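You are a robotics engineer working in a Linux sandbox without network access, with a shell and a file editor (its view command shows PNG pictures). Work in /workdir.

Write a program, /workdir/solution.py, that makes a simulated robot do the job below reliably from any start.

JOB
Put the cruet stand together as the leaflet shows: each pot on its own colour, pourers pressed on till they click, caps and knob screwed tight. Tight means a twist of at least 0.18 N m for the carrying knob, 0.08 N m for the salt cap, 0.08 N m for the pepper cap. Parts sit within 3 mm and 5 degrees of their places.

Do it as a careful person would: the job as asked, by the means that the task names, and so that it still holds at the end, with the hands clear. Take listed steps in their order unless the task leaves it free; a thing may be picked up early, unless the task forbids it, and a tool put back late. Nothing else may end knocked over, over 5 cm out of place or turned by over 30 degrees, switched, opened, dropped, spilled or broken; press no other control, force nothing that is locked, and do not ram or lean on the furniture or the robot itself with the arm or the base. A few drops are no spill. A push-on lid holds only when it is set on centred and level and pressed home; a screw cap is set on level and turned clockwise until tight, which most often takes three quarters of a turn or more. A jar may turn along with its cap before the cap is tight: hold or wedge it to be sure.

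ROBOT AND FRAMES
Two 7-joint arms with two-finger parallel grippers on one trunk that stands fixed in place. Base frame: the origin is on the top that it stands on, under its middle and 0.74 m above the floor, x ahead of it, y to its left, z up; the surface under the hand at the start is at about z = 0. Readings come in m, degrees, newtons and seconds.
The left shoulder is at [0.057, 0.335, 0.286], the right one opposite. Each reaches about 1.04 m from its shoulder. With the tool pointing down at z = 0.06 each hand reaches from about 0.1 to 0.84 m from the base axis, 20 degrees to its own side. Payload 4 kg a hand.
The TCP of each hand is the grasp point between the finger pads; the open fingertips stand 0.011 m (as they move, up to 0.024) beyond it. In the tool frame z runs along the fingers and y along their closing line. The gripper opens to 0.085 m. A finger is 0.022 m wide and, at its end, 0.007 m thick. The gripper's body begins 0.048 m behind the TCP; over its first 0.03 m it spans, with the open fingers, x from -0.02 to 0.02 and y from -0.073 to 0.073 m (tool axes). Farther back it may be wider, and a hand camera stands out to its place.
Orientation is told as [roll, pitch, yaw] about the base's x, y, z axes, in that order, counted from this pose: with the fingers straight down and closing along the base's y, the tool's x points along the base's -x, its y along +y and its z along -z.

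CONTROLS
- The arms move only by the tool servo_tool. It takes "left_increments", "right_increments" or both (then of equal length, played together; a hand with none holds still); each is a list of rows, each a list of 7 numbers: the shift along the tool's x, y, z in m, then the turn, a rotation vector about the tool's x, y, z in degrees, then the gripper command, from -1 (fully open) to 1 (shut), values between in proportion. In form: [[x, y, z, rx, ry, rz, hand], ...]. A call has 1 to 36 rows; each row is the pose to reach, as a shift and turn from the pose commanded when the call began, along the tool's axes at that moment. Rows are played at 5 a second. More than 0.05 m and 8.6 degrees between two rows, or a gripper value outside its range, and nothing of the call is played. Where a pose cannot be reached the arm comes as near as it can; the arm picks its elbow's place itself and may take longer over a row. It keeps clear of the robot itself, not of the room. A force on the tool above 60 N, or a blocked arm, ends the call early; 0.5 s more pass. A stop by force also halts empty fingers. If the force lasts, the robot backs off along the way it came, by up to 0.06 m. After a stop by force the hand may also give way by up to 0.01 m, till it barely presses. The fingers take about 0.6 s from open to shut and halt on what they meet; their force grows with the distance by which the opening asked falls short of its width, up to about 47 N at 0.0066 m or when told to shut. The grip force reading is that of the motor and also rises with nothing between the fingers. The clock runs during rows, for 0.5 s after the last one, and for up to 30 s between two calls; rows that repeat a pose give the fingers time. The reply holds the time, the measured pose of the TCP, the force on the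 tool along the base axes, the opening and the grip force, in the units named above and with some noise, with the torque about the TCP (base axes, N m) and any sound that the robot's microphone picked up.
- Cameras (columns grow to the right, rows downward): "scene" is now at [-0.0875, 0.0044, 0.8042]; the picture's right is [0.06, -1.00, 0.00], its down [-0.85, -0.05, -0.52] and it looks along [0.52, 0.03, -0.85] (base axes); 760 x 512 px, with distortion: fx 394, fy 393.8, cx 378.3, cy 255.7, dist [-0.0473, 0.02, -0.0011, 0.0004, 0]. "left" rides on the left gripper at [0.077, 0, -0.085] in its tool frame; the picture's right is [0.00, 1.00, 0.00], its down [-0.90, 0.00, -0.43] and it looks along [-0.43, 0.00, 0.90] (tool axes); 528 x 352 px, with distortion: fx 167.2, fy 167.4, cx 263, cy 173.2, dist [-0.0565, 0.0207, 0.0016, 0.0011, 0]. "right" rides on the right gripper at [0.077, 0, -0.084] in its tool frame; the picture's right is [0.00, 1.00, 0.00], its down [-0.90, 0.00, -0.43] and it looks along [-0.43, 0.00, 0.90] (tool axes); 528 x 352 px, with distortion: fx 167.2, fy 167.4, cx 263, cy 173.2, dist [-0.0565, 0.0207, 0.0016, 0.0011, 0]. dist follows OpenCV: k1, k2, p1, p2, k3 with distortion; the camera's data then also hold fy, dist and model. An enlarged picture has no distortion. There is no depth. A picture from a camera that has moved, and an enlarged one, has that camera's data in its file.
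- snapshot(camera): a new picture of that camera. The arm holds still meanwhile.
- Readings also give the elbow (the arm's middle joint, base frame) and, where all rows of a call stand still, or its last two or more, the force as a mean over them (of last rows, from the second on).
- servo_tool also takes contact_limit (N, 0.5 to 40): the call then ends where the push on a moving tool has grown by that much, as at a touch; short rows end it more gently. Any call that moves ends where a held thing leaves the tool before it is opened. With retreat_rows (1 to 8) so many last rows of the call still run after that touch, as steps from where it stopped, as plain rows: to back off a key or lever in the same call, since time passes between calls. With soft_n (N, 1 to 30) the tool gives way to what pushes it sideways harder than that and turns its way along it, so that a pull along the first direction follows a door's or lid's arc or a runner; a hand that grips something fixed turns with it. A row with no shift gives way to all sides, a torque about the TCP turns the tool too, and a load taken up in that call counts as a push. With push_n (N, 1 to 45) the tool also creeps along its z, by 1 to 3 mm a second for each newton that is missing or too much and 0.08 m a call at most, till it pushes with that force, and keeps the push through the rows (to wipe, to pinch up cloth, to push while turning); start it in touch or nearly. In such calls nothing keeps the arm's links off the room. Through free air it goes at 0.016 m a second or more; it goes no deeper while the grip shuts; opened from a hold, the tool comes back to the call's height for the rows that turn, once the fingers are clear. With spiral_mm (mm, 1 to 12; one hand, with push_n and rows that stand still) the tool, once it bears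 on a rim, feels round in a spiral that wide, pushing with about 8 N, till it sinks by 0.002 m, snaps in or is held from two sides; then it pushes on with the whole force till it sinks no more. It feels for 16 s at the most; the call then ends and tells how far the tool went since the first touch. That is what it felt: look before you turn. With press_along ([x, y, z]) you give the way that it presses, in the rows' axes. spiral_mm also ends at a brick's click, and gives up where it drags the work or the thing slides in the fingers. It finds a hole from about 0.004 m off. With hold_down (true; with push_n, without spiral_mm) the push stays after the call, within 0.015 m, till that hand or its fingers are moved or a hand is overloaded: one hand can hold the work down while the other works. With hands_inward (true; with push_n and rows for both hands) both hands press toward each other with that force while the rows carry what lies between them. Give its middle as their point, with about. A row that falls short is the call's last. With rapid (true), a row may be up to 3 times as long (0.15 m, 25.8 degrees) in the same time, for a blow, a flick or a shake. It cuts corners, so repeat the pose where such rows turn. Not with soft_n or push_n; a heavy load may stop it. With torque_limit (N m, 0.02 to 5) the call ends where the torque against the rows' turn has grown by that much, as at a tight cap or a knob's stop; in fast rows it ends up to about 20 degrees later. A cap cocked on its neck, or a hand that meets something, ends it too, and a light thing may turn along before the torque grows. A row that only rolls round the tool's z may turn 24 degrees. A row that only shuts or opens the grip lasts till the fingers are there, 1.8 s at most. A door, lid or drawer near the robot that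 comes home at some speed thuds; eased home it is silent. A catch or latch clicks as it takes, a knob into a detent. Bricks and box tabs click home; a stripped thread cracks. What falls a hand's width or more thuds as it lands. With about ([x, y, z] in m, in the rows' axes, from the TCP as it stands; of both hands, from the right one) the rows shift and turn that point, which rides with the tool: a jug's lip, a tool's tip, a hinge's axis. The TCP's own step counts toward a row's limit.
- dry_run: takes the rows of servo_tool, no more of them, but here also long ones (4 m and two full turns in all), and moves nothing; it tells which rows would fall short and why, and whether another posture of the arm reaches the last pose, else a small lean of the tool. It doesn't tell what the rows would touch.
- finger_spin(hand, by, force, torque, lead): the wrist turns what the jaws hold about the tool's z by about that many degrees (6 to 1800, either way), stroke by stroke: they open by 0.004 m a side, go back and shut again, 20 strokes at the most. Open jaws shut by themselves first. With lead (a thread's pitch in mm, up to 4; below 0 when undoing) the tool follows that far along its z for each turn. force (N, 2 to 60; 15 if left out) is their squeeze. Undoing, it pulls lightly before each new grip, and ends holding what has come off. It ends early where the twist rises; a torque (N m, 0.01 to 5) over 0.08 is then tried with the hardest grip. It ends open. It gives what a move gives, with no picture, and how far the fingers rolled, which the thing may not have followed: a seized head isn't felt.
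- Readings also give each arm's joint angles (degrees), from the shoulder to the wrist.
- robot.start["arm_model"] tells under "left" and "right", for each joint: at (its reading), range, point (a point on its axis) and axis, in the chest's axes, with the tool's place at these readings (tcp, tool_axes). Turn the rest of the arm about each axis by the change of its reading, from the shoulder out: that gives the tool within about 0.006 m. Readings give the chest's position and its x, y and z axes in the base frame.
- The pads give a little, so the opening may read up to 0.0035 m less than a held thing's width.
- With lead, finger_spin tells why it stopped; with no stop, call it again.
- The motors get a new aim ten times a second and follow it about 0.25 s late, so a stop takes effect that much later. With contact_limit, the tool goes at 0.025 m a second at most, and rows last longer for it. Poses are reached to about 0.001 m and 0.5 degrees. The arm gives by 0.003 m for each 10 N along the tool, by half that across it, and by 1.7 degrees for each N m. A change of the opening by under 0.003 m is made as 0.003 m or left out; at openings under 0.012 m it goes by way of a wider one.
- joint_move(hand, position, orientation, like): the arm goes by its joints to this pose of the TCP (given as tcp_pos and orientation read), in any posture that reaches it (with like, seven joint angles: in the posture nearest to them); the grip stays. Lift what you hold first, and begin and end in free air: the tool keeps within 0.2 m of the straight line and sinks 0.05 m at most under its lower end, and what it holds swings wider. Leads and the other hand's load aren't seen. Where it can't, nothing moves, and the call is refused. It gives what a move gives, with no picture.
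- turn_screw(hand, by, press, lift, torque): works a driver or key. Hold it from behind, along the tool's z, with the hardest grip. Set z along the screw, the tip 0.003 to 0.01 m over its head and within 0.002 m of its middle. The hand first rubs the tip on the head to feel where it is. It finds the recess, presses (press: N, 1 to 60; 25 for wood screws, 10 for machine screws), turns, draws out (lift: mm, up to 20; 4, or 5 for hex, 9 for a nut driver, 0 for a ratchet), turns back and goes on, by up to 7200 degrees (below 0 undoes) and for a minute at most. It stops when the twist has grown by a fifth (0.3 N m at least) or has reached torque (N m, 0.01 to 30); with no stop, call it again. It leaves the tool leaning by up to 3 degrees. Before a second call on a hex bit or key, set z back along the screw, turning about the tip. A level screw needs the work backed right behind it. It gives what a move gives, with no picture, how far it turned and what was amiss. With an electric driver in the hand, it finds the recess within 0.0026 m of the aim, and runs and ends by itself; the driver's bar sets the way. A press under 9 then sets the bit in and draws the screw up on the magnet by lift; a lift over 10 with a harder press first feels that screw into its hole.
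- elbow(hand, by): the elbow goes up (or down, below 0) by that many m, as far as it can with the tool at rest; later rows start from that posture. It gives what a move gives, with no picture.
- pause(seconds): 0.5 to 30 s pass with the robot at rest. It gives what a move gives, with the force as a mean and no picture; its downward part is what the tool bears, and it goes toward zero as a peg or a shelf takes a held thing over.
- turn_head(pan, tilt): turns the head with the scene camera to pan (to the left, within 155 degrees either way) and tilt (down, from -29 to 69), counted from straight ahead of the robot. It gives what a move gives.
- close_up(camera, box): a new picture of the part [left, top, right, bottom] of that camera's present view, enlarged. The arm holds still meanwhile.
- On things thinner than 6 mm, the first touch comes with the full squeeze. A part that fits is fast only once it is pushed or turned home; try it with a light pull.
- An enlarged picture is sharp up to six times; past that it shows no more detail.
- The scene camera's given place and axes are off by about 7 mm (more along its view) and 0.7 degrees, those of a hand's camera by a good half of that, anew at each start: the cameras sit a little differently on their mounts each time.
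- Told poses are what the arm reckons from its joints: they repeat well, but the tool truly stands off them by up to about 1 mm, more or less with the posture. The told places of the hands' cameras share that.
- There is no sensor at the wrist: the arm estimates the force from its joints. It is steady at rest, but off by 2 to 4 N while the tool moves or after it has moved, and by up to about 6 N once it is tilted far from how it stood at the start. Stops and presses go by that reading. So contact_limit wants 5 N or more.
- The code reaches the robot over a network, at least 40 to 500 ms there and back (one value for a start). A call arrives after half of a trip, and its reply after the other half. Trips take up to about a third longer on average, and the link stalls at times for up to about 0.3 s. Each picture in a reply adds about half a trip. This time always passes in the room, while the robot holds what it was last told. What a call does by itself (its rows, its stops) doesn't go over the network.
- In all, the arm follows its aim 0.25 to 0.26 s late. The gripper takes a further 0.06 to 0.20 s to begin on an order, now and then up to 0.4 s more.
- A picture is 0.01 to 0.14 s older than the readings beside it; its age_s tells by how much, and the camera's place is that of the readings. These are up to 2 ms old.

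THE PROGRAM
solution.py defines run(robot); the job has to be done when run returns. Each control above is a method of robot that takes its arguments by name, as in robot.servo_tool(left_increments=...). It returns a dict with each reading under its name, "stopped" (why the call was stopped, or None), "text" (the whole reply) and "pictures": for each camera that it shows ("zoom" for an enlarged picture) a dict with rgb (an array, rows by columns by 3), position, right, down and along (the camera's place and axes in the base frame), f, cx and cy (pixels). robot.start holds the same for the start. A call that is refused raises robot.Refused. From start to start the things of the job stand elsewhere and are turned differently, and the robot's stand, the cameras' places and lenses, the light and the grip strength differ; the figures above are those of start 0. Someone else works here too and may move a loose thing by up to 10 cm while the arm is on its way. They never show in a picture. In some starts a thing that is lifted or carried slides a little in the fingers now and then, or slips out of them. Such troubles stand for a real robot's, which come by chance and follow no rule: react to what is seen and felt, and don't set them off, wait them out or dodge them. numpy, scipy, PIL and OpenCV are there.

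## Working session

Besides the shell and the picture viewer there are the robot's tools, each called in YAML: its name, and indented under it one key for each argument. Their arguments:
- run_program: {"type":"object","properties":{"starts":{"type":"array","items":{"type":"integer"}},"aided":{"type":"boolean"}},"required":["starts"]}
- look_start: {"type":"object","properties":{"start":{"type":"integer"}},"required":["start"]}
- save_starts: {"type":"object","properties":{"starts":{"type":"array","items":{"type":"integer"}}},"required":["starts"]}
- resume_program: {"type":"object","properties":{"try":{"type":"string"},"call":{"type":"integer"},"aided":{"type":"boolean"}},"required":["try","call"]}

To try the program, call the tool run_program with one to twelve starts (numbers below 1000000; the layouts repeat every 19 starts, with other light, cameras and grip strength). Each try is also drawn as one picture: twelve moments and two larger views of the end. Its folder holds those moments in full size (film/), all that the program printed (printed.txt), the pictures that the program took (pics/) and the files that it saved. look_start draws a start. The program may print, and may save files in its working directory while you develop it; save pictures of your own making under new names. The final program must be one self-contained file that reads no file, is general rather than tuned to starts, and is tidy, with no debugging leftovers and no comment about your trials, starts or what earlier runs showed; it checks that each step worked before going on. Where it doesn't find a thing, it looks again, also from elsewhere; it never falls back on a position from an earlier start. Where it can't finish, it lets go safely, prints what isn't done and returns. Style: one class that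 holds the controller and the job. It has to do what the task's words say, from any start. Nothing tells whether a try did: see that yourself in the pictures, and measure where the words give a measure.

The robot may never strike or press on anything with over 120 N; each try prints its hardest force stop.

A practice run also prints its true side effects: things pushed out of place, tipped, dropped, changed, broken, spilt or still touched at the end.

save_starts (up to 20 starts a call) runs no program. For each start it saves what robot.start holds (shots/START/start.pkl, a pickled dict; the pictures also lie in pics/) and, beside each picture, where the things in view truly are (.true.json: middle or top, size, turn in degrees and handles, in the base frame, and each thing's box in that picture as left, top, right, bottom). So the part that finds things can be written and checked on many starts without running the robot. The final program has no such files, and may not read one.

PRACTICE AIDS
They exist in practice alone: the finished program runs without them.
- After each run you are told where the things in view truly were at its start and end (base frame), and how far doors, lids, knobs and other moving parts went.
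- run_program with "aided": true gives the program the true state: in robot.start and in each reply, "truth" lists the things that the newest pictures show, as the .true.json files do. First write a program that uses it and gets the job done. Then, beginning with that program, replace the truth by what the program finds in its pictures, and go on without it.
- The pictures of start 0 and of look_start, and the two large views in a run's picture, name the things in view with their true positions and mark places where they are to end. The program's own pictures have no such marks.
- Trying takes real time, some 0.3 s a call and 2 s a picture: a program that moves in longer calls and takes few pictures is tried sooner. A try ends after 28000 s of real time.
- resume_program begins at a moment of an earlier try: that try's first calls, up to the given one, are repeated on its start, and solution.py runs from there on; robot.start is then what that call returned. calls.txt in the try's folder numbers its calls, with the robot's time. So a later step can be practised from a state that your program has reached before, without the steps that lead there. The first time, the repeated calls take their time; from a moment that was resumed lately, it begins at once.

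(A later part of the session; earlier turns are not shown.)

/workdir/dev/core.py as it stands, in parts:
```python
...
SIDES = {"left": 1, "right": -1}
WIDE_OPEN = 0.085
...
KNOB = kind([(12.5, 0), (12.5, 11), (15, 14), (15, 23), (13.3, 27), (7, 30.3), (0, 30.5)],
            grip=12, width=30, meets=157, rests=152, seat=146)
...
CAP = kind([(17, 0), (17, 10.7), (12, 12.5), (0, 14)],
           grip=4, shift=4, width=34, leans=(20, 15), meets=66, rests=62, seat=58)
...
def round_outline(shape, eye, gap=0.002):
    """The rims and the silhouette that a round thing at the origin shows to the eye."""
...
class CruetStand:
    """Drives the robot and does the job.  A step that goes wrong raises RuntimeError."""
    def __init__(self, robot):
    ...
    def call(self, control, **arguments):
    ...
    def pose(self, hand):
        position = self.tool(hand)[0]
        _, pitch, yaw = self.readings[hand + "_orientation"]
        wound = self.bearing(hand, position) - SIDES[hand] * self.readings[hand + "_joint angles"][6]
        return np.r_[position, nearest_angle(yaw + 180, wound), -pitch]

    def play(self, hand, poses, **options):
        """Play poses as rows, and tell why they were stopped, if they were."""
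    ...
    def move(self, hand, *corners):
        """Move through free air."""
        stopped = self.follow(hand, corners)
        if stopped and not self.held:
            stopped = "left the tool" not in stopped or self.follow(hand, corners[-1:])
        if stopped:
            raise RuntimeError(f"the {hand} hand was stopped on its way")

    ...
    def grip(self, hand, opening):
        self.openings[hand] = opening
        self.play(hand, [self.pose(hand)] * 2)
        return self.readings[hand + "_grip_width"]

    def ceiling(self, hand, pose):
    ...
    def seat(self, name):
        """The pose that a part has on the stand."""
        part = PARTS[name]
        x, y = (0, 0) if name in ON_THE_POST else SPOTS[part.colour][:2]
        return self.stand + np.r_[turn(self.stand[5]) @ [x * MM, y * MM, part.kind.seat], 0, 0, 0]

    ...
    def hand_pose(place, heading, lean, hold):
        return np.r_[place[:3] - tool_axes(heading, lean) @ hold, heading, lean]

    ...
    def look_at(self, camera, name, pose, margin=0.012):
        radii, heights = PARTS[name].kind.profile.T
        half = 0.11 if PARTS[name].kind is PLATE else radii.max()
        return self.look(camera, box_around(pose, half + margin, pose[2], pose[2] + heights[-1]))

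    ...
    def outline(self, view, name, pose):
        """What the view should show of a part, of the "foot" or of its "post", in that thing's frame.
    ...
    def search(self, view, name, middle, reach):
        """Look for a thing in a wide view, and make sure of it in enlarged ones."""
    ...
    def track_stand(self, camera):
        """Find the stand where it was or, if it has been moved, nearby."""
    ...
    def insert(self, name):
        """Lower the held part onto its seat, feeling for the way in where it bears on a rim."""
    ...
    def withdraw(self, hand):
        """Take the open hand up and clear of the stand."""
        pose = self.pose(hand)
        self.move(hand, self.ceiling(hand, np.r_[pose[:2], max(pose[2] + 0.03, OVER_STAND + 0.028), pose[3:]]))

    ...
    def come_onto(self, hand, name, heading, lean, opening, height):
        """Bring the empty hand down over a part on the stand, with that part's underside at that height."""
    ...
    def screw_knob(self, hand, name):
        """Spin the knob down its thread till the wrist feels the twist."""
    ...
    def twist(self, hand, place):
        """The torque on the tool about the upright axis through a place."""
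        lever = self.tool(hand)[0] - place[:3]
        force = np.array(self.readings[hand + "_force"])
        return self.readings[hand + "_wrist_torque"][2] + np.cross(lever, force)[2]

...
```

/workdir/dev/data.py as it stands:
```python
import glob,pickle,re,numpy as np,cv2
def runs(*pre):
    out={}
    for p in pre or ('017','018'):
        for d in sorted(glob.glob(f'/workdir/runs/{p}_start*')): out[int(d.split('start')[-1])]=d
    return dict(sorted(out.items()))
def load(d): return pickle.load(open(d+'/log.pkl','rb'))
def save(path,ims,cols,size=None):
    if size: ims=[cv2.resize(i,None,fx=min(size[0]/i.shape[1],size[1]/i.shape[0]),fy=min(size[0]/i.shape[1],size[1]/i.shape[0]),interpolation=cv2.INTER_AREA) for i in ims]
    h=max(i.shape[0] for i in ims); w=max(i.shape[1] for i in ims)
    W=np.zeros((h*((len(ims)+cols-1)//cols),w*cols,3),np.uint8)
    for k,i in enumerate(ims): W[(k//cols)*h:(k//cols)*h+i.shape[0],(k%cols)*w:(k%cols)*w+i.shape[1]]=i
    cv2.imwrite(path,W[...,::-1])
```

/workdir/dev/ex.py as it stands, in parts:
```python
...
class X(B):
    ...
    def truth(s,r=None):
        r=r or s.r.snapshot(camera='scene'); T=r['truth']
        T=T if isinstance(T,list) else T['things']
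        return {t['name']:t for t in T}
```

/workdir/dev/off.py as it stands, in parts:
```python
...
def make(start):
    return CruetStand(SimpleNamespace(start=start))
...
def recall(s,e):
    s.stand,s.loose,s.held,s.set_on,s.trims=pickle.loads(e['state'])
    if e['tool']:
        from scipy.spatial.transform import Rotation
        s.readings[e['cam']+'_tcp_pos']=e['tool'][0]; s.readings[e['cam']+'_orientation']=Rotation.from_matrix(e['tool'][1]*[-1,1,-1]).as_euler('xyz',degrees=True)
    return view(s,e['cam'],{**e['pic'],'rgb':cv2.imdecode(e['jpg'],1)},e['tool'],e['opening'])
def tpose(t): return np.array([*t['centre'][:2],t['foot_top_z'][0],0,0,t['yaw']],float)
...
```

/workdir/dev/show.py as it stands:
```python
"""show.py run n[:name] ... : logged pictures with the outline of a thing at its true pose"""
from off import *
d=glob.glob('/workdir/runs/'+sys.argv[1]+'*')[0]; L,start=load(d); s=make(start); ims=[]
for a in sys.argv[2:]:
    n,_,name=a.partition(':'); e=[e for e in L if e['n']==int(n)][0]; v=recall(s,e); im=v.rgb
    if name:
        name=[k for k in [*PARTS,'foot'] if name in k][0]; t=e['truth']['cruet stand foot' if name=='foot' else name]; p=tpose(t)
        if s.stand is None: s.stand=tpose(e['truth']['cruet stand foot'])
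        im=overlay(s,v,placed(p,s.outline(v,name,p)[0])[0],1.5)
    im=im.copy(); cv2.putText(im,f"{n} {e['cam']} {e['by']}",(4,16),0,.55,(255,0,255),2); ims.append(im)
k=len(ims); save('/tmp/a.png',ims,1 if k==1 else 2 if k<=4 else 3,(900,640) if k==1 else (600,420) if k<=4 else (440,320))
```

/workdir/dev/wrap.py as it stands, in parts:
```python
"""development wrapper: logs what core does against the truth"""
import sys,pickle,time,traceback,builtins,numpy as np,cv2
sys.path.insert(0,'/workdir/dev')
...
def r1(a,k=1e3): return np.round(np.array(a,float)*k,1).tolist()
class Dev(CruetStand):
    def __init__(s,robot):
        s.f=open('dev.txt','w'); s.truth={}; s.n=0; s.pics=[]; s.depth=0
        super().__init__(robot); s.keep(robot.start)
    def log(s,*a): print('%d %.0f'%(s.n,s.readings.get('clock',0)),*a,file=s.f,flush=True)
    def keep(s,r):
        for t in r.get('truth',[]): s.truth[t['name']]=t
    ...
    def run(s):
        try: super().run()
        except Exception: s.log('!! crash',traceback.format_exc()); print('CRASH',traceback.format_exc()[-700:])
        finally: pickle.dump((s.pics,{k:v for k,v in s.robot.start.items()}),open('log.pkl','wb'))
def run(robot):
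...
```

```bash
cd /workdir/runs && sed -n '335,342p' 021_start0/calls.txt | cut -c1-120; awk '$1>=330 && $1<=346' 021_start0/dev.txt | cut -c1-170; python3 - <<'E'
import pickle
L,s=pickle.load(open('/workdir/runs/021_start0/log.pkl','rb'))
print(L[-1]['truth']['salt cap']); print(L[-1]['truth']['salt shaker'])
E
grep -i -n "moving\|went\|cap" 021_start0/printed.txt | head -5; ls 021_start0
```

```text
335 779.0 s servo_tool
336 779.0 s close_up
337 779.2 s close_up
338 779.3 s close_up
339 780.8 s servo_tool
340 781.9 s servo_tool
341 782.9 s servo_tool
342 784.2 s servo_tool
330 772   . servo l 17  [491.9, -10.8, 215.1] [16.4, 19.9] F [0.8, -1.4, -0.1] Tz -0.16 w 0.0328 J67 [92.2, -44.0] 
331 772   fit see_held [331] salt cap sup 0.75 [488.3, -11.7, 189.8] moved [0.6, 0.4, 1.5] [0.0, -0.6, 0.0] err [0.3, -0.7] z2 tilt 0
331 772  held salt cap seen-hold [0.1, -0.2, -1.6] lean 0.6 sup 0.75 true [0.6, -1.0, 0.1] tilt 0
332 772   fit track_stand [332] holder plate sup 0.71 [444.5, -24.8, 30.0] moved [-0.1, 0.9, 0.0] [0.0, 0.0, 0.0] err [-0.5, 0.2] z0 tilt 0 yaw -0.4
333 773   . servo l 2  [492.1, -9.0, 211.4] [15.8, 19.9] F [2.3, -0.1, 0.9] Tz -0.15 w 0.0328 J67 [91.9, -43.4] 
334 778   . servo l 22 {'contact_limit': 8} [490.6, -9.7, 125.4] [16.2, 20.0] F [1.7, -2.0, 1.1] Tz -0.23 w 0.0328 J67 [80.4, -40.7] 
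335 779   . servo l 3 {'contact_limit': 8} [491.6, -10.7, 117.9] [16.2, 20.0] F [1.3, -0.7, 0.8] Tz -0.15 w 0.0328 J67 [79.5, -40.5] 
336 779   fit see_held [336] salt cap sup 0.74 [488.0, -11.7, 92.7] moved [0.6, 0.3, 1.6] [0.0, -1.0, 0.0] err [0.0, 0.3] z2 tilt 0
336 779  held salt cap seen-hold [0.1, -0.1, -1.7] lean 1.0 sup 0.74 true [0.6, 0.2, -0.1] tilt 0
337 779   fit track_stand [337] holder plate sup 0.83 [444.0, -24.9, 30.0] moved [-0.5, -0.1, 0.0] [0.0, 0.0, -0.0] err [-1.0, 0.1] z0 tilt 0 yaw -0.4
338 779   fit aim [338] salt shaker sup 0.42 [487.2, -11.4, 6.0] moved [0.3, -0.2, 0.0] [0.0, 0.0, 0.0] err [-0.8, -0.4] z0 tilt 0
339 781   . servo l 4 {'contact_limit': 8} [491.7, -9.4, 107.1] [16.2, 20.0] F [1.2, -1.8, 0.8] Tz -0.23 w 0.0328 J67 [78.2, -40.1] 
340 782   . servo l 3 {'contact_limit': 8} [491.6, -10.8, 100.5] [16.2, 20.0] F [1.6, -2.0, -0.8] Tz -0.12 w 0.0328 J67 [77.4, -40.0] 
341 783   . servo l 2 {'contact_limit': 8} [491.2, -10.1, 96.8] [16.1, 19.6] F [1.6, -1.9, 1.9] Tz -0.1 w 0.0328 J67 [76.3, -39.8] 
342 784   . servo l 4 {'contact_limit': 6} [491.5, -10.4, 88.7] [16.1, 20.0] F [0.4, -0.9, 4.2] Tz -0.18 w 0.0328 J67 [76.1, -39.6] 
343 786   . servo l 2  [491.4, -10.4, 88.6] [16.1, 20.0] F [1.1, -1.0, 0.2] Tz -0.18 w 0.042 J67 [76.1, -39.6] 
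344 790   . servo l 6  [491.5, -10.0, 213.8] [16.1, 19.9] F [2.2, -1.4, 0.4] Tz -0.18 w 0.042 J67 [92.2, -44.0] 
345 791   . servo l 5  [490.4, -10.1, 224.8] [26.4, 20.0] F [-0.4, -2.0, -1.5] Tz -0.14 w 0.0447 J67 [89.4, -51.8] 
346 791   fit track_stand [346] holder plate sup 0.71 [444.3, -24.6, 30.0] moved [0.3, 0.3, 0.0] [0.0, 0.0, 0.1] err [-0.7, 0.4] z0 tilt 0 yaw -0.4
{'name': 'salt cap', 'centre': [0.487, -0.011, 0.066], 'size': [0.034, 0.034, 0.014], 'yaw': 29.0, 'tilt': 0, 'foot_top_z': [0.059, 0.073]}
{'name': 'salt shaker', 'centre': [0.487, -0.011, 0.036], 'size': [0.034, 0.034, 0.06], 'yaw': 153.0, 'tilt': 0, 'foot_top_z': [0.006, 0.066]}
calls.txt
dev.txt
film
film.png
log.pkl
pics
printed.txt
solution.py
```

```bash
cd /workdir/dev && python3 - <<'E'
s=open('core.py').read()
def sub(a,b):
    global s
    assert s.count(a)==1,(s.count(a),a); s=s.replace(a,b)
sub('''        self.openings[hand] = opening
        self.play(hand, [self.pose(hand)] * 2)
        return self.readings[hand + "_grip_width"]
''','''        """Set the fingers with the arm at rest, and tell how far apart they stay."""
        self.openings[hand] = opening
        rows = [[0, 0, 0, 0, 0, 0, 1 - 2 * opening / WIDE_OPEN]] * 2
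        return self.call("servo_tool", **{hand + "_increments": rows})[hand + "_grip_width"]
''')
open('core.py','w').write(s)
s=open('wrap.py').read()
s+='''
def revive(robot,d,n,**state):
    """the controller as it was at call n of run d"""
    L,start=pickle.load(open('/workdir/runs/%s/log.pkl'%d,'rb'))
    s=Dev(SimpleNamespace(start=start)); s.robot=robot; s.n=n
    e=[e for e in L if e['n']<=n][-1]; s.stand,s.loose,s.held,s.set_on,s.trims=pickle.loads(e['state']); s.truth=e['truth']
    s.call('pause',seconds=.5); s.lenses['scene']=s.call('snapshot',camera='scene')['pictures']['scene']
    for h in SIDES: s.openings[h]=0 if s.held and s.held.hand==h else min(s.readings[h+'_grip_width'],.085)
    s.done=list(s.set_on); s.__dict__.update(state); return s
def dump(s): pickle.dump((s.pics,pickle.load(open(sorted(glob.glob('/workdir/runs/*/log.pkl'))[0],'rb'))[1] if 0 else s.start0),open('log.pkl','wb'))
'''
s=s.replace("import sys,pickle","import glob,sys,pickle").replace("super().__init__(robot); s.keep(robot.start)","super().__init__(robot); s.keep(robot.start); s.start0=dict(robot.start)")
s=s.replace("pickle.dump((s.pics,{k:v for k,v in s.robot.start.items()}),open('log.pkl','wb'))","dump(s)").replace("pickle.load(open(sorted(glob.glob('/workdir/runs/*/log.pkl'))[0],'rb'))[1] if 0 else ","")
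open('wrap.py','w').write(s)
E
cat > x1.py <<'E'
from wrap import *
def run(robot):
    s=revive(robot,'021_start0',343,held=None); name='salt cap'; s.set_on.append(name); hand='left'; lean=20; middle=26
    s.openings[hand]=.042
    opening,hold=CAP.width+.006,s.hold(CAP,lean)
    s.withdraw(hand); s.come_onto(hand,name,middle,lean,CAP.width+.01,CAP.rests-.002)
    place=s.seat(name); pushes=[20]*15+[28]*4+[36]*4+[44]*3; up=0
    for stroke,push in enumerate(pushes):
        place[2]=max(CAP.rests-.002-.0004*stroke,CAP.seat-.0005)
        arc=[s.hand_pose(place,middle+a,lean,hold) for a in np.linspace(35,-35,11)]
        s.openings[hand]=opening
        s.play(hand,[p+[0,0,up,0,0] for p in arc[::-1][0 if stroke else 5:]]); up=.00055*push
        s.move(hand,arc[0]); w=s.grip(hand,0); z0=s.pose(hand)[2]
        s.play(hand,[s.pose(hand)]*3+arc[1:],push_n=push)
        T=[CruetStand.twist(s,hand,place)]; z=[s.pose(hand)[2]]; F=[s.readings[hand+'_force'][2]]; raw=[s.readings[hand+'_wrist_torque'][2]]
        for k in range(3):
            if k==1: s.grip(hand,opening)
            else: s.call('pause',seconds=1)
            T.append(CruetStand.twist(s,hand,place)); z.append(s.pose(hand)[2]); F.append(s.readings[hand+'_force'][2]); raw.append(s.readings[hand+'_wrist_torque'][2])
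        s.look_at(hand,name,place); c,k=s.truth['salt cap'],s.truth['salt shaker']
        print(stroke,push,w,'T',r1(T,100),'raw',r1(raw,100),'F',F,'z',r1([z0]+z),'yaw',c['yaw'],k['yaw'],round((c['yaw']-k['yaw'])%360),c['foot_top_z'][0])
    dump(s)
E
cat > ../solution.py <<'E'
import sys
sys.path.insert(0,'/workdir/dev')
from x1 import run
E
```

```text
(no output)
```

resume_program:
  try: "021_start0"
  call: 343
  aided: true

```text
start 0: the program ran to its end; ended at 1135 s after 215 calls; force stops 0; side effects: none; picture: runs/022_start0/film.png
truly, at the start (base frame, m): cruet stand foot middle [0.444, -0.025, 0.079], turned 144.0 degrees; holder plate middle [0.585, -0.249, 0.012], turned 135.0 degrees; handle sleeve middle [0.131, 0.137, 0.054], turned 138.0 degrees; oil cruet middle [0.711, -0.211, 0.059], turned 135.0 degrees; vinegar cruet middle [0.623, -0.123, 0.059], turned 135.0 degrees; salt shaker middle [0.282, 0.096, 0.034], turned 138.0 degrees; pepper shaker middle [0.23, 0.143, 0.034], turned 138.0 degrees; piri-piri bottle middle [0.236, 0.044, 0.047], turned 138.0 degrees; toothpick pot middle [0.184, 0.091, 0.041], turned 138.0 degrees; carrying knob middle [0.202, 0.211, 0.019], turned -134.0 degrees; oil pourer middle [0.729, -0.145, 0.023], turned 135.0 degrees; vinegar pourer middle [0.689, -0.105, 0.023], turned 135.0 degrees; salt cap middle [0.359, 0.173, 0.011], turned -104.0 degrees; pepper cap middle [0.28, 0.199, 0.011], turned 138.0 degrees; cruet stand leaflet middle [0.23, -0.218, 0.133], turned 137.0 degrees; cruet tray middle [0.633, -0.201, 0.006], turned 135.0 degrees
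truly, at the end (base frame, m): cruet stand foot middle [0.445, -0.025, 0.079], turned 144.0 degrees; holder plate middle [0.445, -0.025, 0.038], turned 144.0 degrees; handle sleeve middle [0.444, -0.025, 0.096], turned 108.0 degrees; oil cruet middle [0.464, -0.077, 0.061], turned -148.0 degrees; vinegar cruet middle [0.391, -0.024, 0.061], turned 132.0 degrees; salt shaker middle [0.489, -0.012, 0.036], turned -102.0 degrees; pepper shaker middle [0.443, 0.02, 0.036], turned 170.0 degrees; piri-piri bottle middle [0.236, 0.044, 0.047], turned 138.0 degrees; toothpick pot middle [0.183, 0.091, 0.041], turned 138.0 degrees; carrying knob middle [0.445, -0.025, 0.161], turned 174.0 degrees; oil pourer middle [0.464, -0.077, 0.125], turned -130.0 degrees; vinegar pourer middle [0.391, -0.024, 0.125], turned 125.0 degrees; salt cap middle [0.489, -0.012, 0.065], turned 37.0 degrees; pepper cap middle [0.28, 0.199, 0.011], turned 138.0 degrees; cruet tray middle [0.633, -0.201, 0.006], turned 135.0 degrees; shaker tray middle [0.253, 0.169, 0.013], turned 138.0 degrees
 83.9, 84.0] yaw -40.0 155.0 165 0.058
10 20 0.0331 T [6.7, -4.3, -7.2, -8.2] raw [5.0, -6.0, -7.0, -8.0] F [19.2, 19.3, -0.5, -0.6] z [84.8, 84.3, 84.2, 84.4, 84.4] yaw -111.0 110.0 139 0.058
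11 20 0.0336 T [2.6, -8.5, -4.7, -2.6] raw [1.0, -10.0, -4.0, -2.0] F [19.9, 20.0, 0.1, 0.2] z [84.4, 82.5, 82.4, 82.6, 82.6] yaw -176.0 45.0 139 0.058
12 20 0.0339 T [-3.5, -10.5, -5.6, -6.6] raw [-5.0, -12.0, -6.0, -7.0] F [18.8, 18.6, -0.6, -0.6] z [83.6, 82.7, 82.7, 82.9, 82.9] yaw 117.0 -22.0 139 0.058
13 20 0.0336 T [6.5, -0.6, -3.2, -3.1] raw [4.0, -3.0, -3.0, -3.0] F [22.1, 21.0, 0.3, 0.2] z [83.4, 82.9, 82.9, 83.1, 83.1] yaw 47.0 -93.0 140 0.058
14 20 0.0328 T [18.5, -0.7, -6.7, -6.6] raw [17.0, -2.0, -6.0, -6.0] F [20.1, 20.1, 0.3, 0.4] z [84.1, 83.5, 83.5, 83.6, 83.7] yaw -23.0 -162.0 139 0.058
15 28 0.0336 T [4.6, -11.7, -11.0, -11.0] raw [2.0, -14.0, -11.0, -11.0] F [29.7, 29.8, 0.5, 0.5] z [83.7, 80.5, 80.4, 80.6, 80.6] yaw -86.0 135.0 139 0.058
16 28 0.0339 T [13.0, -8.1, -13.5, -12.5] raw [11.0, -10.0, -13.0, -12.0] F [26.8, 26.8, -0.3, -0.3] z [84.5, 80.5, 80.4, 80.6, 80.6] yaw -146.0 75.0 139 0.058
17 28 0.0339 T [25.5, 1.5, -7.8, -8.8] raw [23.0, -1.0, -8.0, -9.0] F [28.9, 28.2, -0.5, -0.6] z [84.2, 79.6, 79.6, 79.7, 79.8] yaw 155.0 16.0 139 0.058
18 28 0.0339 T [-1.4, -22.7, -8.3, -9.2] raw [-4.0, -25.0, -8.0, -9.0] F [29.8, 30.1, 0.2, 0.2] z [83.6, 80.1, 80.1, 80.2, 80.3] yaw 94.0 -45.0 139 0.058
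19 36 0.0339 T [30.6, 8.5, -2.2, -2.2] raw [28.0, 6.0, -2.0, -2.0] F [36.3, 36.5, 0.0, 0.0] z [84.3, 78.5, 78.5, 78.6, 78.7] yaw 34.0 -105.0 139 0.058
20 36 0.0339 T [27.7, 9.8, -1.2, -0.3] raw [24.0, 6.0, -1.0, 0.0] F [37.0, 36.7, -0.7, -1.0] z [84.0, 79.0, 78.9, 78.0, 78.0] yaw -24.0 -163.0 139 0.058
21 36 0.0336 T [20.9, 0.8, -13.1, -13.1] raw [18.0, -2.0, -13.0, -13.0] F [34.7, 35.1, 1.1, 1.0] z [84.7, 80.3, 80.3, 80.0, 80.0] yaw -84.0 137.0 139 0.058
22 36 0.0336 T [30.0, 8.8, -2.6, -2.7] raw [27.0, 6.0, -3.0, -3.0] F [35.6, 35.8, 1.1, 1.2] z [84.1, 78.8, 78.8, 78.0, 78.1] yaw -145.0 76.0 139 0.058
23 44 0.0339 T [31.9, 3.1, -0.6, -1.5] raw [27.0, -2.0, 0.0, -1.0] F [44.0, 44.3, 0.2, 0.1] z [84.3, 78.4, 78.4, 78.6, 78.6] yaw 157.0 18.0 139 0.058
24 44 0.0336 T [24.8, -2.3, -7.6, -8.6] raw [20.0, -7.0, -7.0, -8.0] F [43.8, 44.5, -0.4, -0.3] z [83.9, 79.8, 79.8, 79.1, 79.1] yaw 96.0 -43.0 139 0.058
25 44 0.0336 T [14.5, -6.7, -2.6, -1.4] raw [12.0, -9.0, -2.0, -1.0] F [43.6, 43.8, -0.9, -0.8] z [83.9, 79.2, 79.2, 78.4, 78.4] yaw 37.0 -102.0 139 0.058
```

```bash
cd /workdir/runs && head -11 022_start0/printed.txt | sed 's/raw \[[^]]*\]//' | cut -c1-150; grep -n "push_n" 022_start0/dev.txt | sed -n '9,12p' | cut -c1-200
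```

```text
0 20 0.0339 T [-7.4, -8.5, -16.8, -20.9]  F [19.5, 19.7, -0.5, -0.2] z [87.0, 86.3, 86.3, 86.3, 86.3] yaw -129.0 161.0 70 0.062
1 20 0.0331 T [-7.9, -6.3, -8.8, -8.8]  F [17.7, 18.7, -1.1, -1.3] z [86.6, 85.7, 85.7, 85.7, 85.7] yaw 160.0 160.0 0 0.061
2 20 0.0336 T [-19.5, -19.6, -22.3, -22.2]  F [20.1, 19.6, -0.1, -0.2] z [85.3, 84.9, 84.9, 85.0, 85.0] yaw 90.0 159.0 291 0.061
3 20 0.0339 T [-27.3, -27.4, -9.1, -12.2]  F [19.9, 19.3, 0.9, 0.9] z [85.6, 84.8, 84.8, 84.8, 84.8] yaw 20.0 159.0 221 0.061
4 20 0.0331 T [-10.4, -8.3, -19.6, -19.6]  F [18.2, 17.9, -0.4, -0.4] z [84.9, 83.9, 83.9, 83.9, 83.9] yaw -51.0 158.0 151 0.06
5 20 0.0336 T [-22.5, -24.5, -7.9, -9.9]  F [18.6, 18.3, -0.4, -0.5] z [85.0, 84.4, 84.4, 84.4, 84.5] yaw -120.0 158.0 82 0.06
6 20 0.0339 T [-19.1, -20.2, -9.4, -8.3]  F [17.6, 17.9, -0.3, 0.0] z [85.3, 84.2, 84.2, 84.2, 84.2] yaw 170.0 157.0 13 0.059
7 20 0.0331 T [-8.5, -8.6, -15.3, -16.3]  F [20.5, 20.2, -0.1, -0.1] z [83.8, 82.9, 82.8, 82.8, 82.8] yaw 99.0 157.0 302 0.059
8 20 0.0336 T [-7.2, -7.2, -15.3, -16.3]  F [19.7, 20.1, -0.1, -0.2] z [84.9, 84.1, 84.1, 84.2, 84.2] yaw 29.0 156.0 233 0.059
9 20 0.0339 T [-12.2, -13.3, -13.1, -14.1]  F [17.7, 17.2, -0.6, -0.4] z [84.7, 83.9, 83.7, 83.9, 84.0] yaw -40.0 155.0 165 0.058
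10 20 0.0331 T [6.7, -4.3, -7.2, -8.2]  F [19.2, 19.3, -0.5, -0.6] z [84.8, 84.3, 84.2, 84.4, 84.4] yaw -111.0 110.0 139 0.058
66:418 909   . servo l 13 {'push_n': 20} [491.8, -11.9, 84.1] [-9.1, 19.9] F [-0.7, 3.9, 19.7] Tz -0.09 w 0.0336 J67 [83.2, -24.6] 
73:426 921   . servo l 13 {'push_n': 20} [492.1, -11.8, 83.9] [-8.6, 19.8] F [-1.7, 3.8, 17.7] Tz -0.14 w 0.0339 J67 [83.3, -25.1] 
80:434 934   . servo l 13 {'push_n': 20} [491.7, -11.7, 84.3] [-8.8, 20.0] F [-1.2, 3.7, 19.2] Tz 0.05 w 0.0331 J67 [83.6, -25.1] 
87:442 947   . servo l 13 {'push_n': 20} [491.4, -11.4, 82.5] [-8.8, 19.8] F [-2.6, 3.7, 19.9] Tz 0.01 w 0.0328 J67 [82.9, -25.1] 
```

```bash
cd /workdir/runs && grep -B3 -A1 "finge" 021_start3/dev.txt | grep ' \. ' | cut -c1-330; cd ../dev; cat > x1.py <<'E'
from wrap import *
def run(robot):
    s=revive(robot,'021_start3',N,held=None); name='carrying knob'; s.set_on.append(name); hand='left'
    s.openings[hand]=.038
    def st():
        s.track_stand(hand); return 'yaw %.2f'%s.stand[5], s.truth[name]['yaw'],s.truth[name]['foot_top_z'][0]
    s.screw_knob(hand,name); print(st())
    for tq in (.26,.26,.35,.45,.6):
        r=s.call('finger_spin',hand=hand,by=60,force=20,torque=tq,lead=1.0)
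        print(tq,[l[:150] for l in r['text'].split('\n') if not l.startswith(('clock','left','right','chest','head'))],st())
    for roll in (3,3,6,6):
        s.grip(hand,0); T=[s.readings[hand+'_wrist_torque'][2]]
        s.play(hand,[s.pose(hand)-[0,0,0,roll,0]]); T.append(s.readings[hand+'_wrist_torque'][2])
        s.call('pause',seconds=1); T.append(s.readings[hand+'_wrist_torque'][2])
        s.grip(hand,.038); T.append(s.readings[hand+'_wrist_torque'][2]); print(roll,T,st(),s.sounds)
    dump(s)
E
N=$(grep -B2 -m1 finge ../runs/021_start3/dev.txt | head -1 | cut -d' ' -f1); sed -i "s/,N,/,$N,/" x1.py; echo $N
```

```text
128 315   . servo l 2 {'contact_limit': 6} [491.1, -29.2, 187.2] [-40.1, -0.1] F [2.3, -2.3, 1.4] Tz 0.18 w 0.0296 J67 [71.6, -15.3] ['TOUCH']
129 317   . servo l 2  [491.1, -29.2, 187.1] [-40.1, -0.1] F [2.4, -2.7, 1.1] Tz 0.17 w 0.038 J67 [71.6, -15.3] 
130 320   . servo l 14  [491.2, -29.2, 187.1] [49.9, 0.1] F [1.7, -0.7, 0.4] Tz 0.05 w 0.038 J67 [69.3, -94.3] 
131 370   . finge l 0 {'by': 720} [492.0, -29.5, 186.0] [-130.1, 0.1] F [0.9, -3.1, 0.4] Tz 0.07 w 0.0441 J67 [71.9, 73.7] ['fingers rolled: 720.0', 'strokes: 5']
132 430   . finge l 0 {'by': 720} [491.6, -30.0, 185.7] [-130.3, -0.0] F [1.4, -1.5, 0.0] Tz 0.18 w 0.0444 J67 [70.7, 75.8] ['fingers rolled: 720.0', 'strokes: 6']
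133 476   . finge l 0 {'by': 540} [491.5, -29.4, 184.8] [-130.8, 0.4] F [0.7, -1.4, -0.7] Tz 0.03 w 0.0444 J67 [68.7, 76.3] ['fingers rolled: 540.0', 'strokes: 5']
134 495   . finge l 0 {'by': 180} [491.3, -29.2, 184.6] [-131.0, 0.8] F [1.2, -0.9, 0.7] Tz 0.07 w 0.0444 J67 [67.5, 76.1] ['fingers rolled: 180.0', 'strokes: 3']
135 507   . finge l 0 {'by': 120} [491.3, -29.4, 184.7] [-138.3, 0.8] F [0.9, -1.7, -0.8] Tz 0.05 w 0.0444 J67 [68.7, 82.8] ['fingers rolled: 2.0', 'strokes: 2', 'stopped: the twist at the wrist rose to the torque asked for']
136 508   . servo l 3  [491.0, -29.4, 216.2] [-138.3, 0.7] F [1.2, -1.8, -0.2] Tz 0.13 w 0.0383 J67 [75.6, 84.0] 
129
```

resume_program:
  try: "021_start3"
  call: 129
  aided: true

```text
start 3: the program ran to its end; ended at 590 s after 38 calls; force stops 0; side effects: none; picture: runs/023_start3/film.png
truly, at the start (base frame, m): cruet stand foot middle [0.492, -0.03, 0.079], turned 88.0 degrees; holder plate middle [0.437, -0.29, 0.012], turned 90.0 degrees; handle sleeve middle [0.4, 0.3, 0.054], turned 90.0 degrees; oil cruet middle [0.553, -0.352, 0.059], turned 90.0 degrees; vinegar cruet middle [0.553, -0.228, 0.059], turned 90.0 degrees; salt shaker middle [0.47, 0.16, 0.034], turned 90.0 degrees; pepper shaker middle [0.47, 0.23, 0.034], turned 90.0 degrees; piri-piri bottle middle [0.4, 0.16, 0.047], turned 90.0 degrees; toothpick pot middle [0.4, 0.23, 0.041], turned 90.0 degrees; carrying knob middle [0.51, 0.314, 0.019], turned 113.0 degrees; oil pourer middle [0.613, -0.318, 0.023], turned 90.0 degrees; vinegar pourer middle [0.613, -0.262, 0.023], turned 90.0 degrees; salt cap middle [0.545, 0.16, 0.011], turned 90.0 degrees; pepper cap middle [0.529, 0.223, 0.011], turned 91.0 degrees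; shaker tray middle [0.505, 0.23, 0.013], turned 90.0 degrees; cruet stand leaflet middle [0.186, 0.003, 0.133], turned 96.0 degrees
truly, at the end (base frame, m): cruet stand foot middle [0.491, -0.03, 0.079], turned 87.0 degrees; holder plate middle [0.491, -0.029, 0.038], turned 87.0 degrees; handle sleeve middle [0.491, -0.03, 0.096], turned 58.0 degrees; oil cruet middle [0.553, -0.352, 0.059], turned 90.0 degrees; vinegar cruet middle [0.553, -0.228, 0.059], turned 90.0 degrees; salt shaker middle [0.47, 0.16, 0.034], turned 90.0 degrees; pepper shaker middle [0.47, 0.23, 0.034], turned 90.0 degrees; piri-piri bottle middle [0.4, 0.16, 0.047], turned 90.0 degrees; toothpick pot middle [0.4, 0.23, 0.041], turned 90.0 degrees; carrying knob middle [0.491, -0.03, 0.161], turned 30.0 degrees; oil pourer middle [0.613, -0.318, 0.023], turned 90.0 degrees; vinegar pourer middle [0.613, -0.262, 0.023], turned 90.0 degrees; salt cap middle [0.545, 0.16, 0.011], turned 90.0 degrees; pepper cap middle [0.529, 0.223, 0.011], turned 90.0 degrees; cruet stand leaflet middle [0.186, 0.003, 0.133], turned 96.0 degrees; cruet tray middle [0.505, -0.29, 0.006], turned 90.0 degrees
('yaw 87.46', 53.0, 0.146)
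0.26 ['fingers rolled: 1.0', 'strokes: 2', 'stopped: the twist at the wrist rose to the torque asked for'] ('yaw 87.59', 49.0, 0.146)
0.26 ['fingers rolled: 1.0', 'strokes: 2', 'stopped: the twist at the wrist rose to the torque asked for'] ('yaw 87.68', 46.0, 0.146)
0.35 ['fingers rolled: 1.0', 'strokes: 2', 'stopped: the twist at the wrist rose to the torque asked for'] ('yaw 87.96', 39.0, 0.146)
0.45 ['fingers rolled: 60.0', 'strokes: 1'] ('yaw 87.73', 33.0, 0.146)
0.6 ['fingers rolled: 60.0', 'strokes: 1'] ('yaw 86.73', 32.0, 0.146)
3 [-0.13, 0.44, 0.04, 0.08] ('yaw 86.76', 31.0, 0.146) []
3 [-0.14, 0.74, 0.61, 0.03] ('yaw 86.73', 31.0, 0.146) []
6 [0.02, 0.49, 0.29, 0.02] ('yaw 86.77', 30.0, 0.146) []
6 [0.18, 0.29, -0.17, -0.04] ('yaw 86.54', 30.0, 0.146) []
```

```bash
cd /workdir/runs && grep -h spiral 021*/dev.txt | sed 's/.*J67 \[[^]]*\]//' | cut -c1-260; grep -h "push_n': [234]" 021_start3/dev.txt | head -4 | cut -c1-200; grep -h -B3 -A3 -m1 "left the tool" 021_start3/dev.txt | cut -c1-220; grep -h ' held' 021*/dev.txt | python3 -c "
import sys,re,numpy as np,collections
D=collections.defaultdict(list)
for l in sys.stdin:
    m=re.search(r'held (.*) seen-hold (\[.*?\]) lean (\S+) sup (\S+) true (\[.*?\])',l); D[m[1].split()[-1]].append([*(np.array(eval(m[2]))-eval(m[5])),float(m[3]),*eval(m[5])])
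for k,v in D.items(): print(k,np.round(np.mean(v,0),1),np.round(np.std(v,0),1))"
```

```text
 ['the right tool went since the first touch: [-0.0014, 0.0019, 0.0]', 'stopped in row 8 (right hand): it sank and bears again, or is held from two sides; the commanded pose is now the measured one']
 ['the right tool went since the first touch: [0.0014, -0.003, 0.0001]']
 ['the right tool went since the first touch: [-0.0035, 0.0, 0.0]']
 ['the right tool went since the first touch: [0.0003, -0.0025, 0.0001]']
 ['the right tool went since the first touch: [-0.0031, -0.0036, -0.0289]', 'stopped in row 8 (right hand): it sank and bears again, or is held from two sides; the commanded pose is now the measured one']
 ['the left tool went since the first touch: [-0.0041, -0.0034, -0.0048]']
 ['the left tool went since the first touch: [0.0024, 0.0026, -0.0001]', 'stopped in row 8 (left hand): it sank and bears again, or is held from two sides; the commanded pose is now the measured one']
 ['the left tool went since the first touch: [-0.0045, 0.0009, 0.0005]', 'stopped in row 8 (left hand): it sank and bears again, or is held from two sides; the commanded pose is now the measured one']
 ['the left tool went since the first touch: [-0.0046, 0.0036, 0.0]']
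 ['the left tool went since the first touch: [-0.0026, 0.0015, 0.0]']
 ['the left tool went since the first touch: [-0.0047, -0.0004, -0.0286]', 'stopped in row 8 (left hand): it sank and bears again, or is held from two sides; the commanded pose is now the measured one']
 ['the left tool went since the first touch: [-0.0062, 0.0007, -0.0001]']
228 695   . servo r 8 {'push_n': 20} [458.3, -72.0, 148.0] [38.9, -0.6] F [-4.9, -3.3, 19.1] Tz 0.06 w 0.0119 J67 [55.5, -12.1] 
229 697   . servo r 8 {'push_n': 30} [458.7, -71.4, 146.8] [38.9, -0.8] F [-5.7, -5.0, 30.1] Tz 0.02 w 0.0125 J67 [55.1, -12.2] ['heard: snap']
261 759   . servo r 8 {'push_n': 20} [463.6, 20.4, 148.7] [96.7, -3.5] F [-5.4, -4.1, 19.8] Tz -0.1 w 0.0119 J67 [61.4, 34.2] 
262 762   . servo r 8 {'push_n': 30} [463.5, 21.0, 147.7] [96.8, -3.6] F [-7.2, -5.0, 30.0] Tz -0.13 w 0.0125 J67 [61.2, 34.3] 
261 759   . servo r 8 {'push_n': 20} [463.6, 20.4, 148.7] [96.7, -3.5] F [-5.4, -4.1, 19.8] Tz -0.1 w 0.0119 J67 [61.4, 34.2] 
262 762   . servo r 8 {'push_n': 30} [463.5, 21.0, 147.7] [96.8, -3.6] F [-7.2, -5.0, 30.0] Tz -0.13 w 0.0125 J67 [61.2, 34.3] 
263 764   . servo r 8 {'push_n': 40} [463.4, 20.9, 147.4] [96.9, -3.8] F [-7.6, -7.9, 40.2] Tz 0.0 w 0.0099 J67 [61.3, 34.7] ['heard: snap']
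264 766   . servo r 3  [462.4, 19.9, 154.9] [96.7, -3.3] F [-3.1, -1.5, 0.9] Tz -0.01 w 0.0125 J67 [63.4, 35.2] ['stopped in row 3 (right hand): the held thing left the tool; the commanded pose is now the measured one']
265 767   . servo r 4  [462.7, 19.3, 216.7] [96.8, -3.4] F [-2.0, -1.3, -0.1] Tz 0.03 w 0.0125 J67 [71.1, 37.2] 
266 767   fit track_stand [266] holder plate sup 0.87 [491.9, -29.0, 30.0] moved [0.0, 0.0, 0.0] [0.0, 0.0, 0.0] err [-0.1, -0.0] z0 tilt 0 yaw -0.2
267 767   fit confirm [267] vinegar pourer sup 0.74 [461.7, 19.4, 106.0] moved [-0.0, 1.2, 0.0] [0.0, 0.0, 0.0] err [-0.3, 0.4] z0 tilt 0Traceback (most recent call last):
  File "<string>", line 5, in <module>
    m=re.search(r'held (.*) seen-hold (\[.*?\]) lean (\S+) sup (\S+) true (\[.*?\])',l); D[m[1].split()[-1]].append([*(np.array(eval(m[2]))-eval(m[5])),float(m[3]),*eval(m[5])])
                                                                                           ~^^^
TypeError: 'NoneType' object is not subscriptable
```

```bash
cd /workdir/dev && python3 - <<'E'
from off import *
L,_=load('/workdir/runs/021_start3'); print([(e['n'],pickle.loads(e['state'])[2].name[:9]) for e in L if 'see_held' in e['by']][3::3])
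E
python3 show.py 021_start3 $(grep ' held' ../runs/021_start3/dev.txt | awk '{k=$4" "$5; c[k]++; if(c[k]==2 && k!~/vinegar|pepper|piri/) printf "%s:%s ", $1, ($4=="salt"&&$5=="cap")?"t_cap":($4=="oil"&&$5=="pourer")?"l_pourer":$5}' | sed 's/t_cap/cap/; s/l_pourer/pourer/; s/:pot/:tooth/')
```

```text
[(96, 'handle sl'), (150, 'oil cruet'), (177, 'vinegar c'), (209, 'oil poure'), (243, 'vinegar p'), (278, 'salt shak'), (306, 'pepper sh'), (360, 'salt cap'), (452, 'pepper ca'), (538, 'piri-piri'), (566, 'toothpick'), (586, 'toothpick'), (608, 'toothpick')]Traceback (most recent call last):
  File "/workdir/dev/show.py", line 5, in <module>
    n,_,name=a.partition(':'); e=[e for e in L if e['n']==int(n)][0]; v=recall(s,e); im=v.rgb
                                 ~~~~~~~~~~~~~~~~~~~~~~~~~~~~~~~~^^^
IndexError: list index out of range
```

View /tmp/a.png

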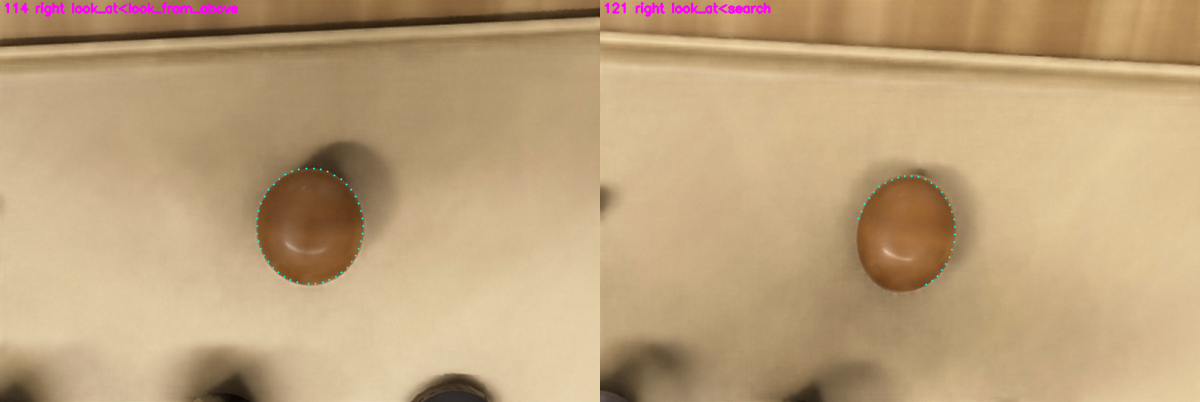

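```bash
cd /workdir/dev && python3 - <<'E'
from off import *
L,start=load('/workdir/runs/020_start0'); s=make(start); e=[e for e in L if e['n']==121][0]; v=recall(s,e); p=tpose(e['truth']['carrying knob'])
print(s.outline(v,'carrying knob',p)[1], {k:(np.round((q[:2]-tpose(e['truth'][k])[:2])*1e3)).tolist() for k,q in s.loose.items()})
E
grep -h 'seen-hold' ../runs/021*/dev.txt | python3 -c "
import sys,re,numpy as np,collections
D=collections.defaultdict(list)
for l in sys.stdin:
    m=re.search(r'held (.*) seen-hold (\[.*?\]) lean (\S+) sup (\S+) true (\[.*?\])',l); D[m[1].split()[-1]].append([*(np.array(eval(m[2]))-eval(m[5])),float(m[3]),*eval(m[5])])
for k,v in D.items(): print(k,np.round(np.mean(v,0),1),np.round(np.std(v,0),1))"
python3 show.py 021_start3 120:knob "150:oil cruet" "209:oil pourer" "278:salt shaker" "360:salt cap" "452:pepper cap" 538:piri 566:tooth "243:vinegar pourer" 2>&1 | tail -1; grep 'seen-hold' ../runs/021_start3/dev.txt | grep knob | cut -c1-20
```

```text
1.0 {'carrying knob': [18.0, -52.0], 'oil cruet': [-0.0, -1.0], 'vinegar cruet': [0.0, -1.0], 'vinegar pourer': [1.0, -1.0], 'salt shaker': [-0.0, 0.0], 'pepper shaker': [-0.0, -0.0], 'salt cap': [-1.0, -0.0], 'pepper cap': [-1.0, -0.0], 'piri-piri bottle': [-1.0, 0.0], 'toothpick pot': [-1.0, -0.0], 'oil pourer': [0.0, -1.0]}
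plate [-1.  -0.1 -0.3  0.2  0.7 -0.1 -0.1] [0.3 0.5 0.2 0.1 0.5 0.5 0.2]
sleeve [-1.2  0.5  1.4  0.2  0.4 -0.5 -0.2] [0.5 0.4 0.6 0.2 0.4 0.6 0.2]
knob [-1.6  0.4  0.  -0.4  0.9 -0.5 -0. ] [0.3 0.3 0.2 0.2 0.5 0.3 0. ]
cruet [-0.8 -0.2 -0.3 -0.3  0.5  0.2 -0.2] [0.8 0.4 0.3 0.3 0.6 0.4 0.3]
pourer [-1.1 -0.   1.9  1.3  0.1  0.1 -0.5] [1.2 0.3 1.2 1.  1.2 0.5 1.3]
shaker [-1.9 -0.   0.2 -1.2  0.6  0.  -0.3] [0.7 0.4 0.4 0.3 0.3 0.5 0.3]
cap [-1.4  0.1 -0.6 -0.3  1.5 -0.3 -0.7] [0.7 0.4 1.1 1.6 0.6 0.3 0.5]
bottle [-0.4  0.7 -0.7 -0.3  0.6 -0.3 -0.3] [0.2 0.6 0.9 0.7 0.4 0.3 0.4]
pot [-0.2 -0.3 -1.5 -0.1 -0.4  0.1  2.2] [0.7 0.4 1.5 0.9 0.9 0.3 1.5]
IndexError: list index out of range
119 298  held carryi
121 305  held carryi
```

```bash
cd /workdir/dev && python3 show.py 021_start3 121:knob "150:oil cruet" "209:oil pourer" "278:salt shaker" "360:salt cap" "452:pepper cap" 538:piri 566:tooth 564:tooth 2>&1 | tail -1;  grep 'seen-hold' ../runs/021_start3/dev.txt | grep tooth | cut -c1-20 | head -3
```

```text
IndexError: list index out of range
566 1507  held tooth
569 1516  held tooth
574 1527  held tooth
```

View /tmp/a.png

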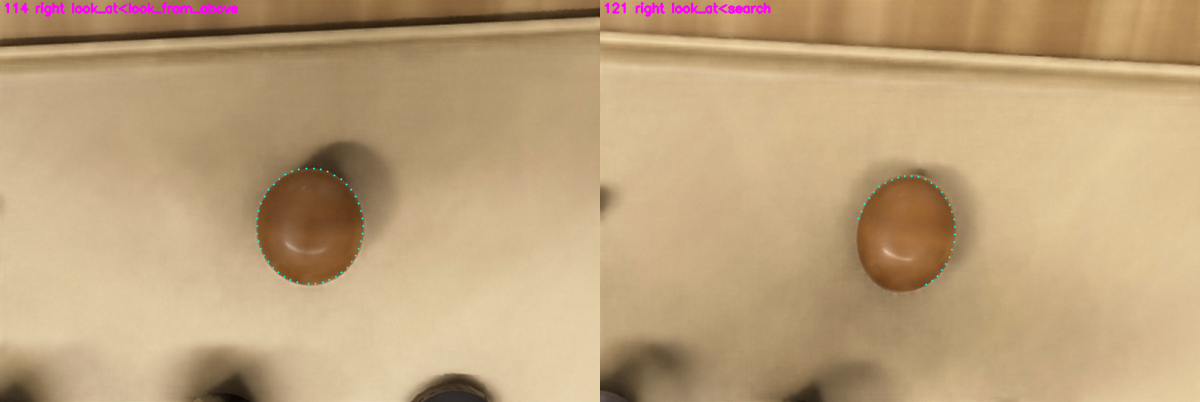

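```bash
cd /workdir/dev && python3 show.py 021_start3 121:knob "150:oil cruet" "209:oil pourer" "278:salt shaker" "360:salt cap" "452:pepper cap" 538:piri 566:tooth 569:tooth && cp /tmp/a.png /tmp/b.png && python3 - <<'E'
from off import *
for eye in ([.3,.1,.7],[.5,0,.8],[.05,0,.25]):
    o=round_outline(KNOB,np.array(eye)); side=o[:,:2]@[-eye[1],eye[0]]; print((side>0).sum(),(side<0).sum())
E
```

```text
22 21
25 25
14 14
```

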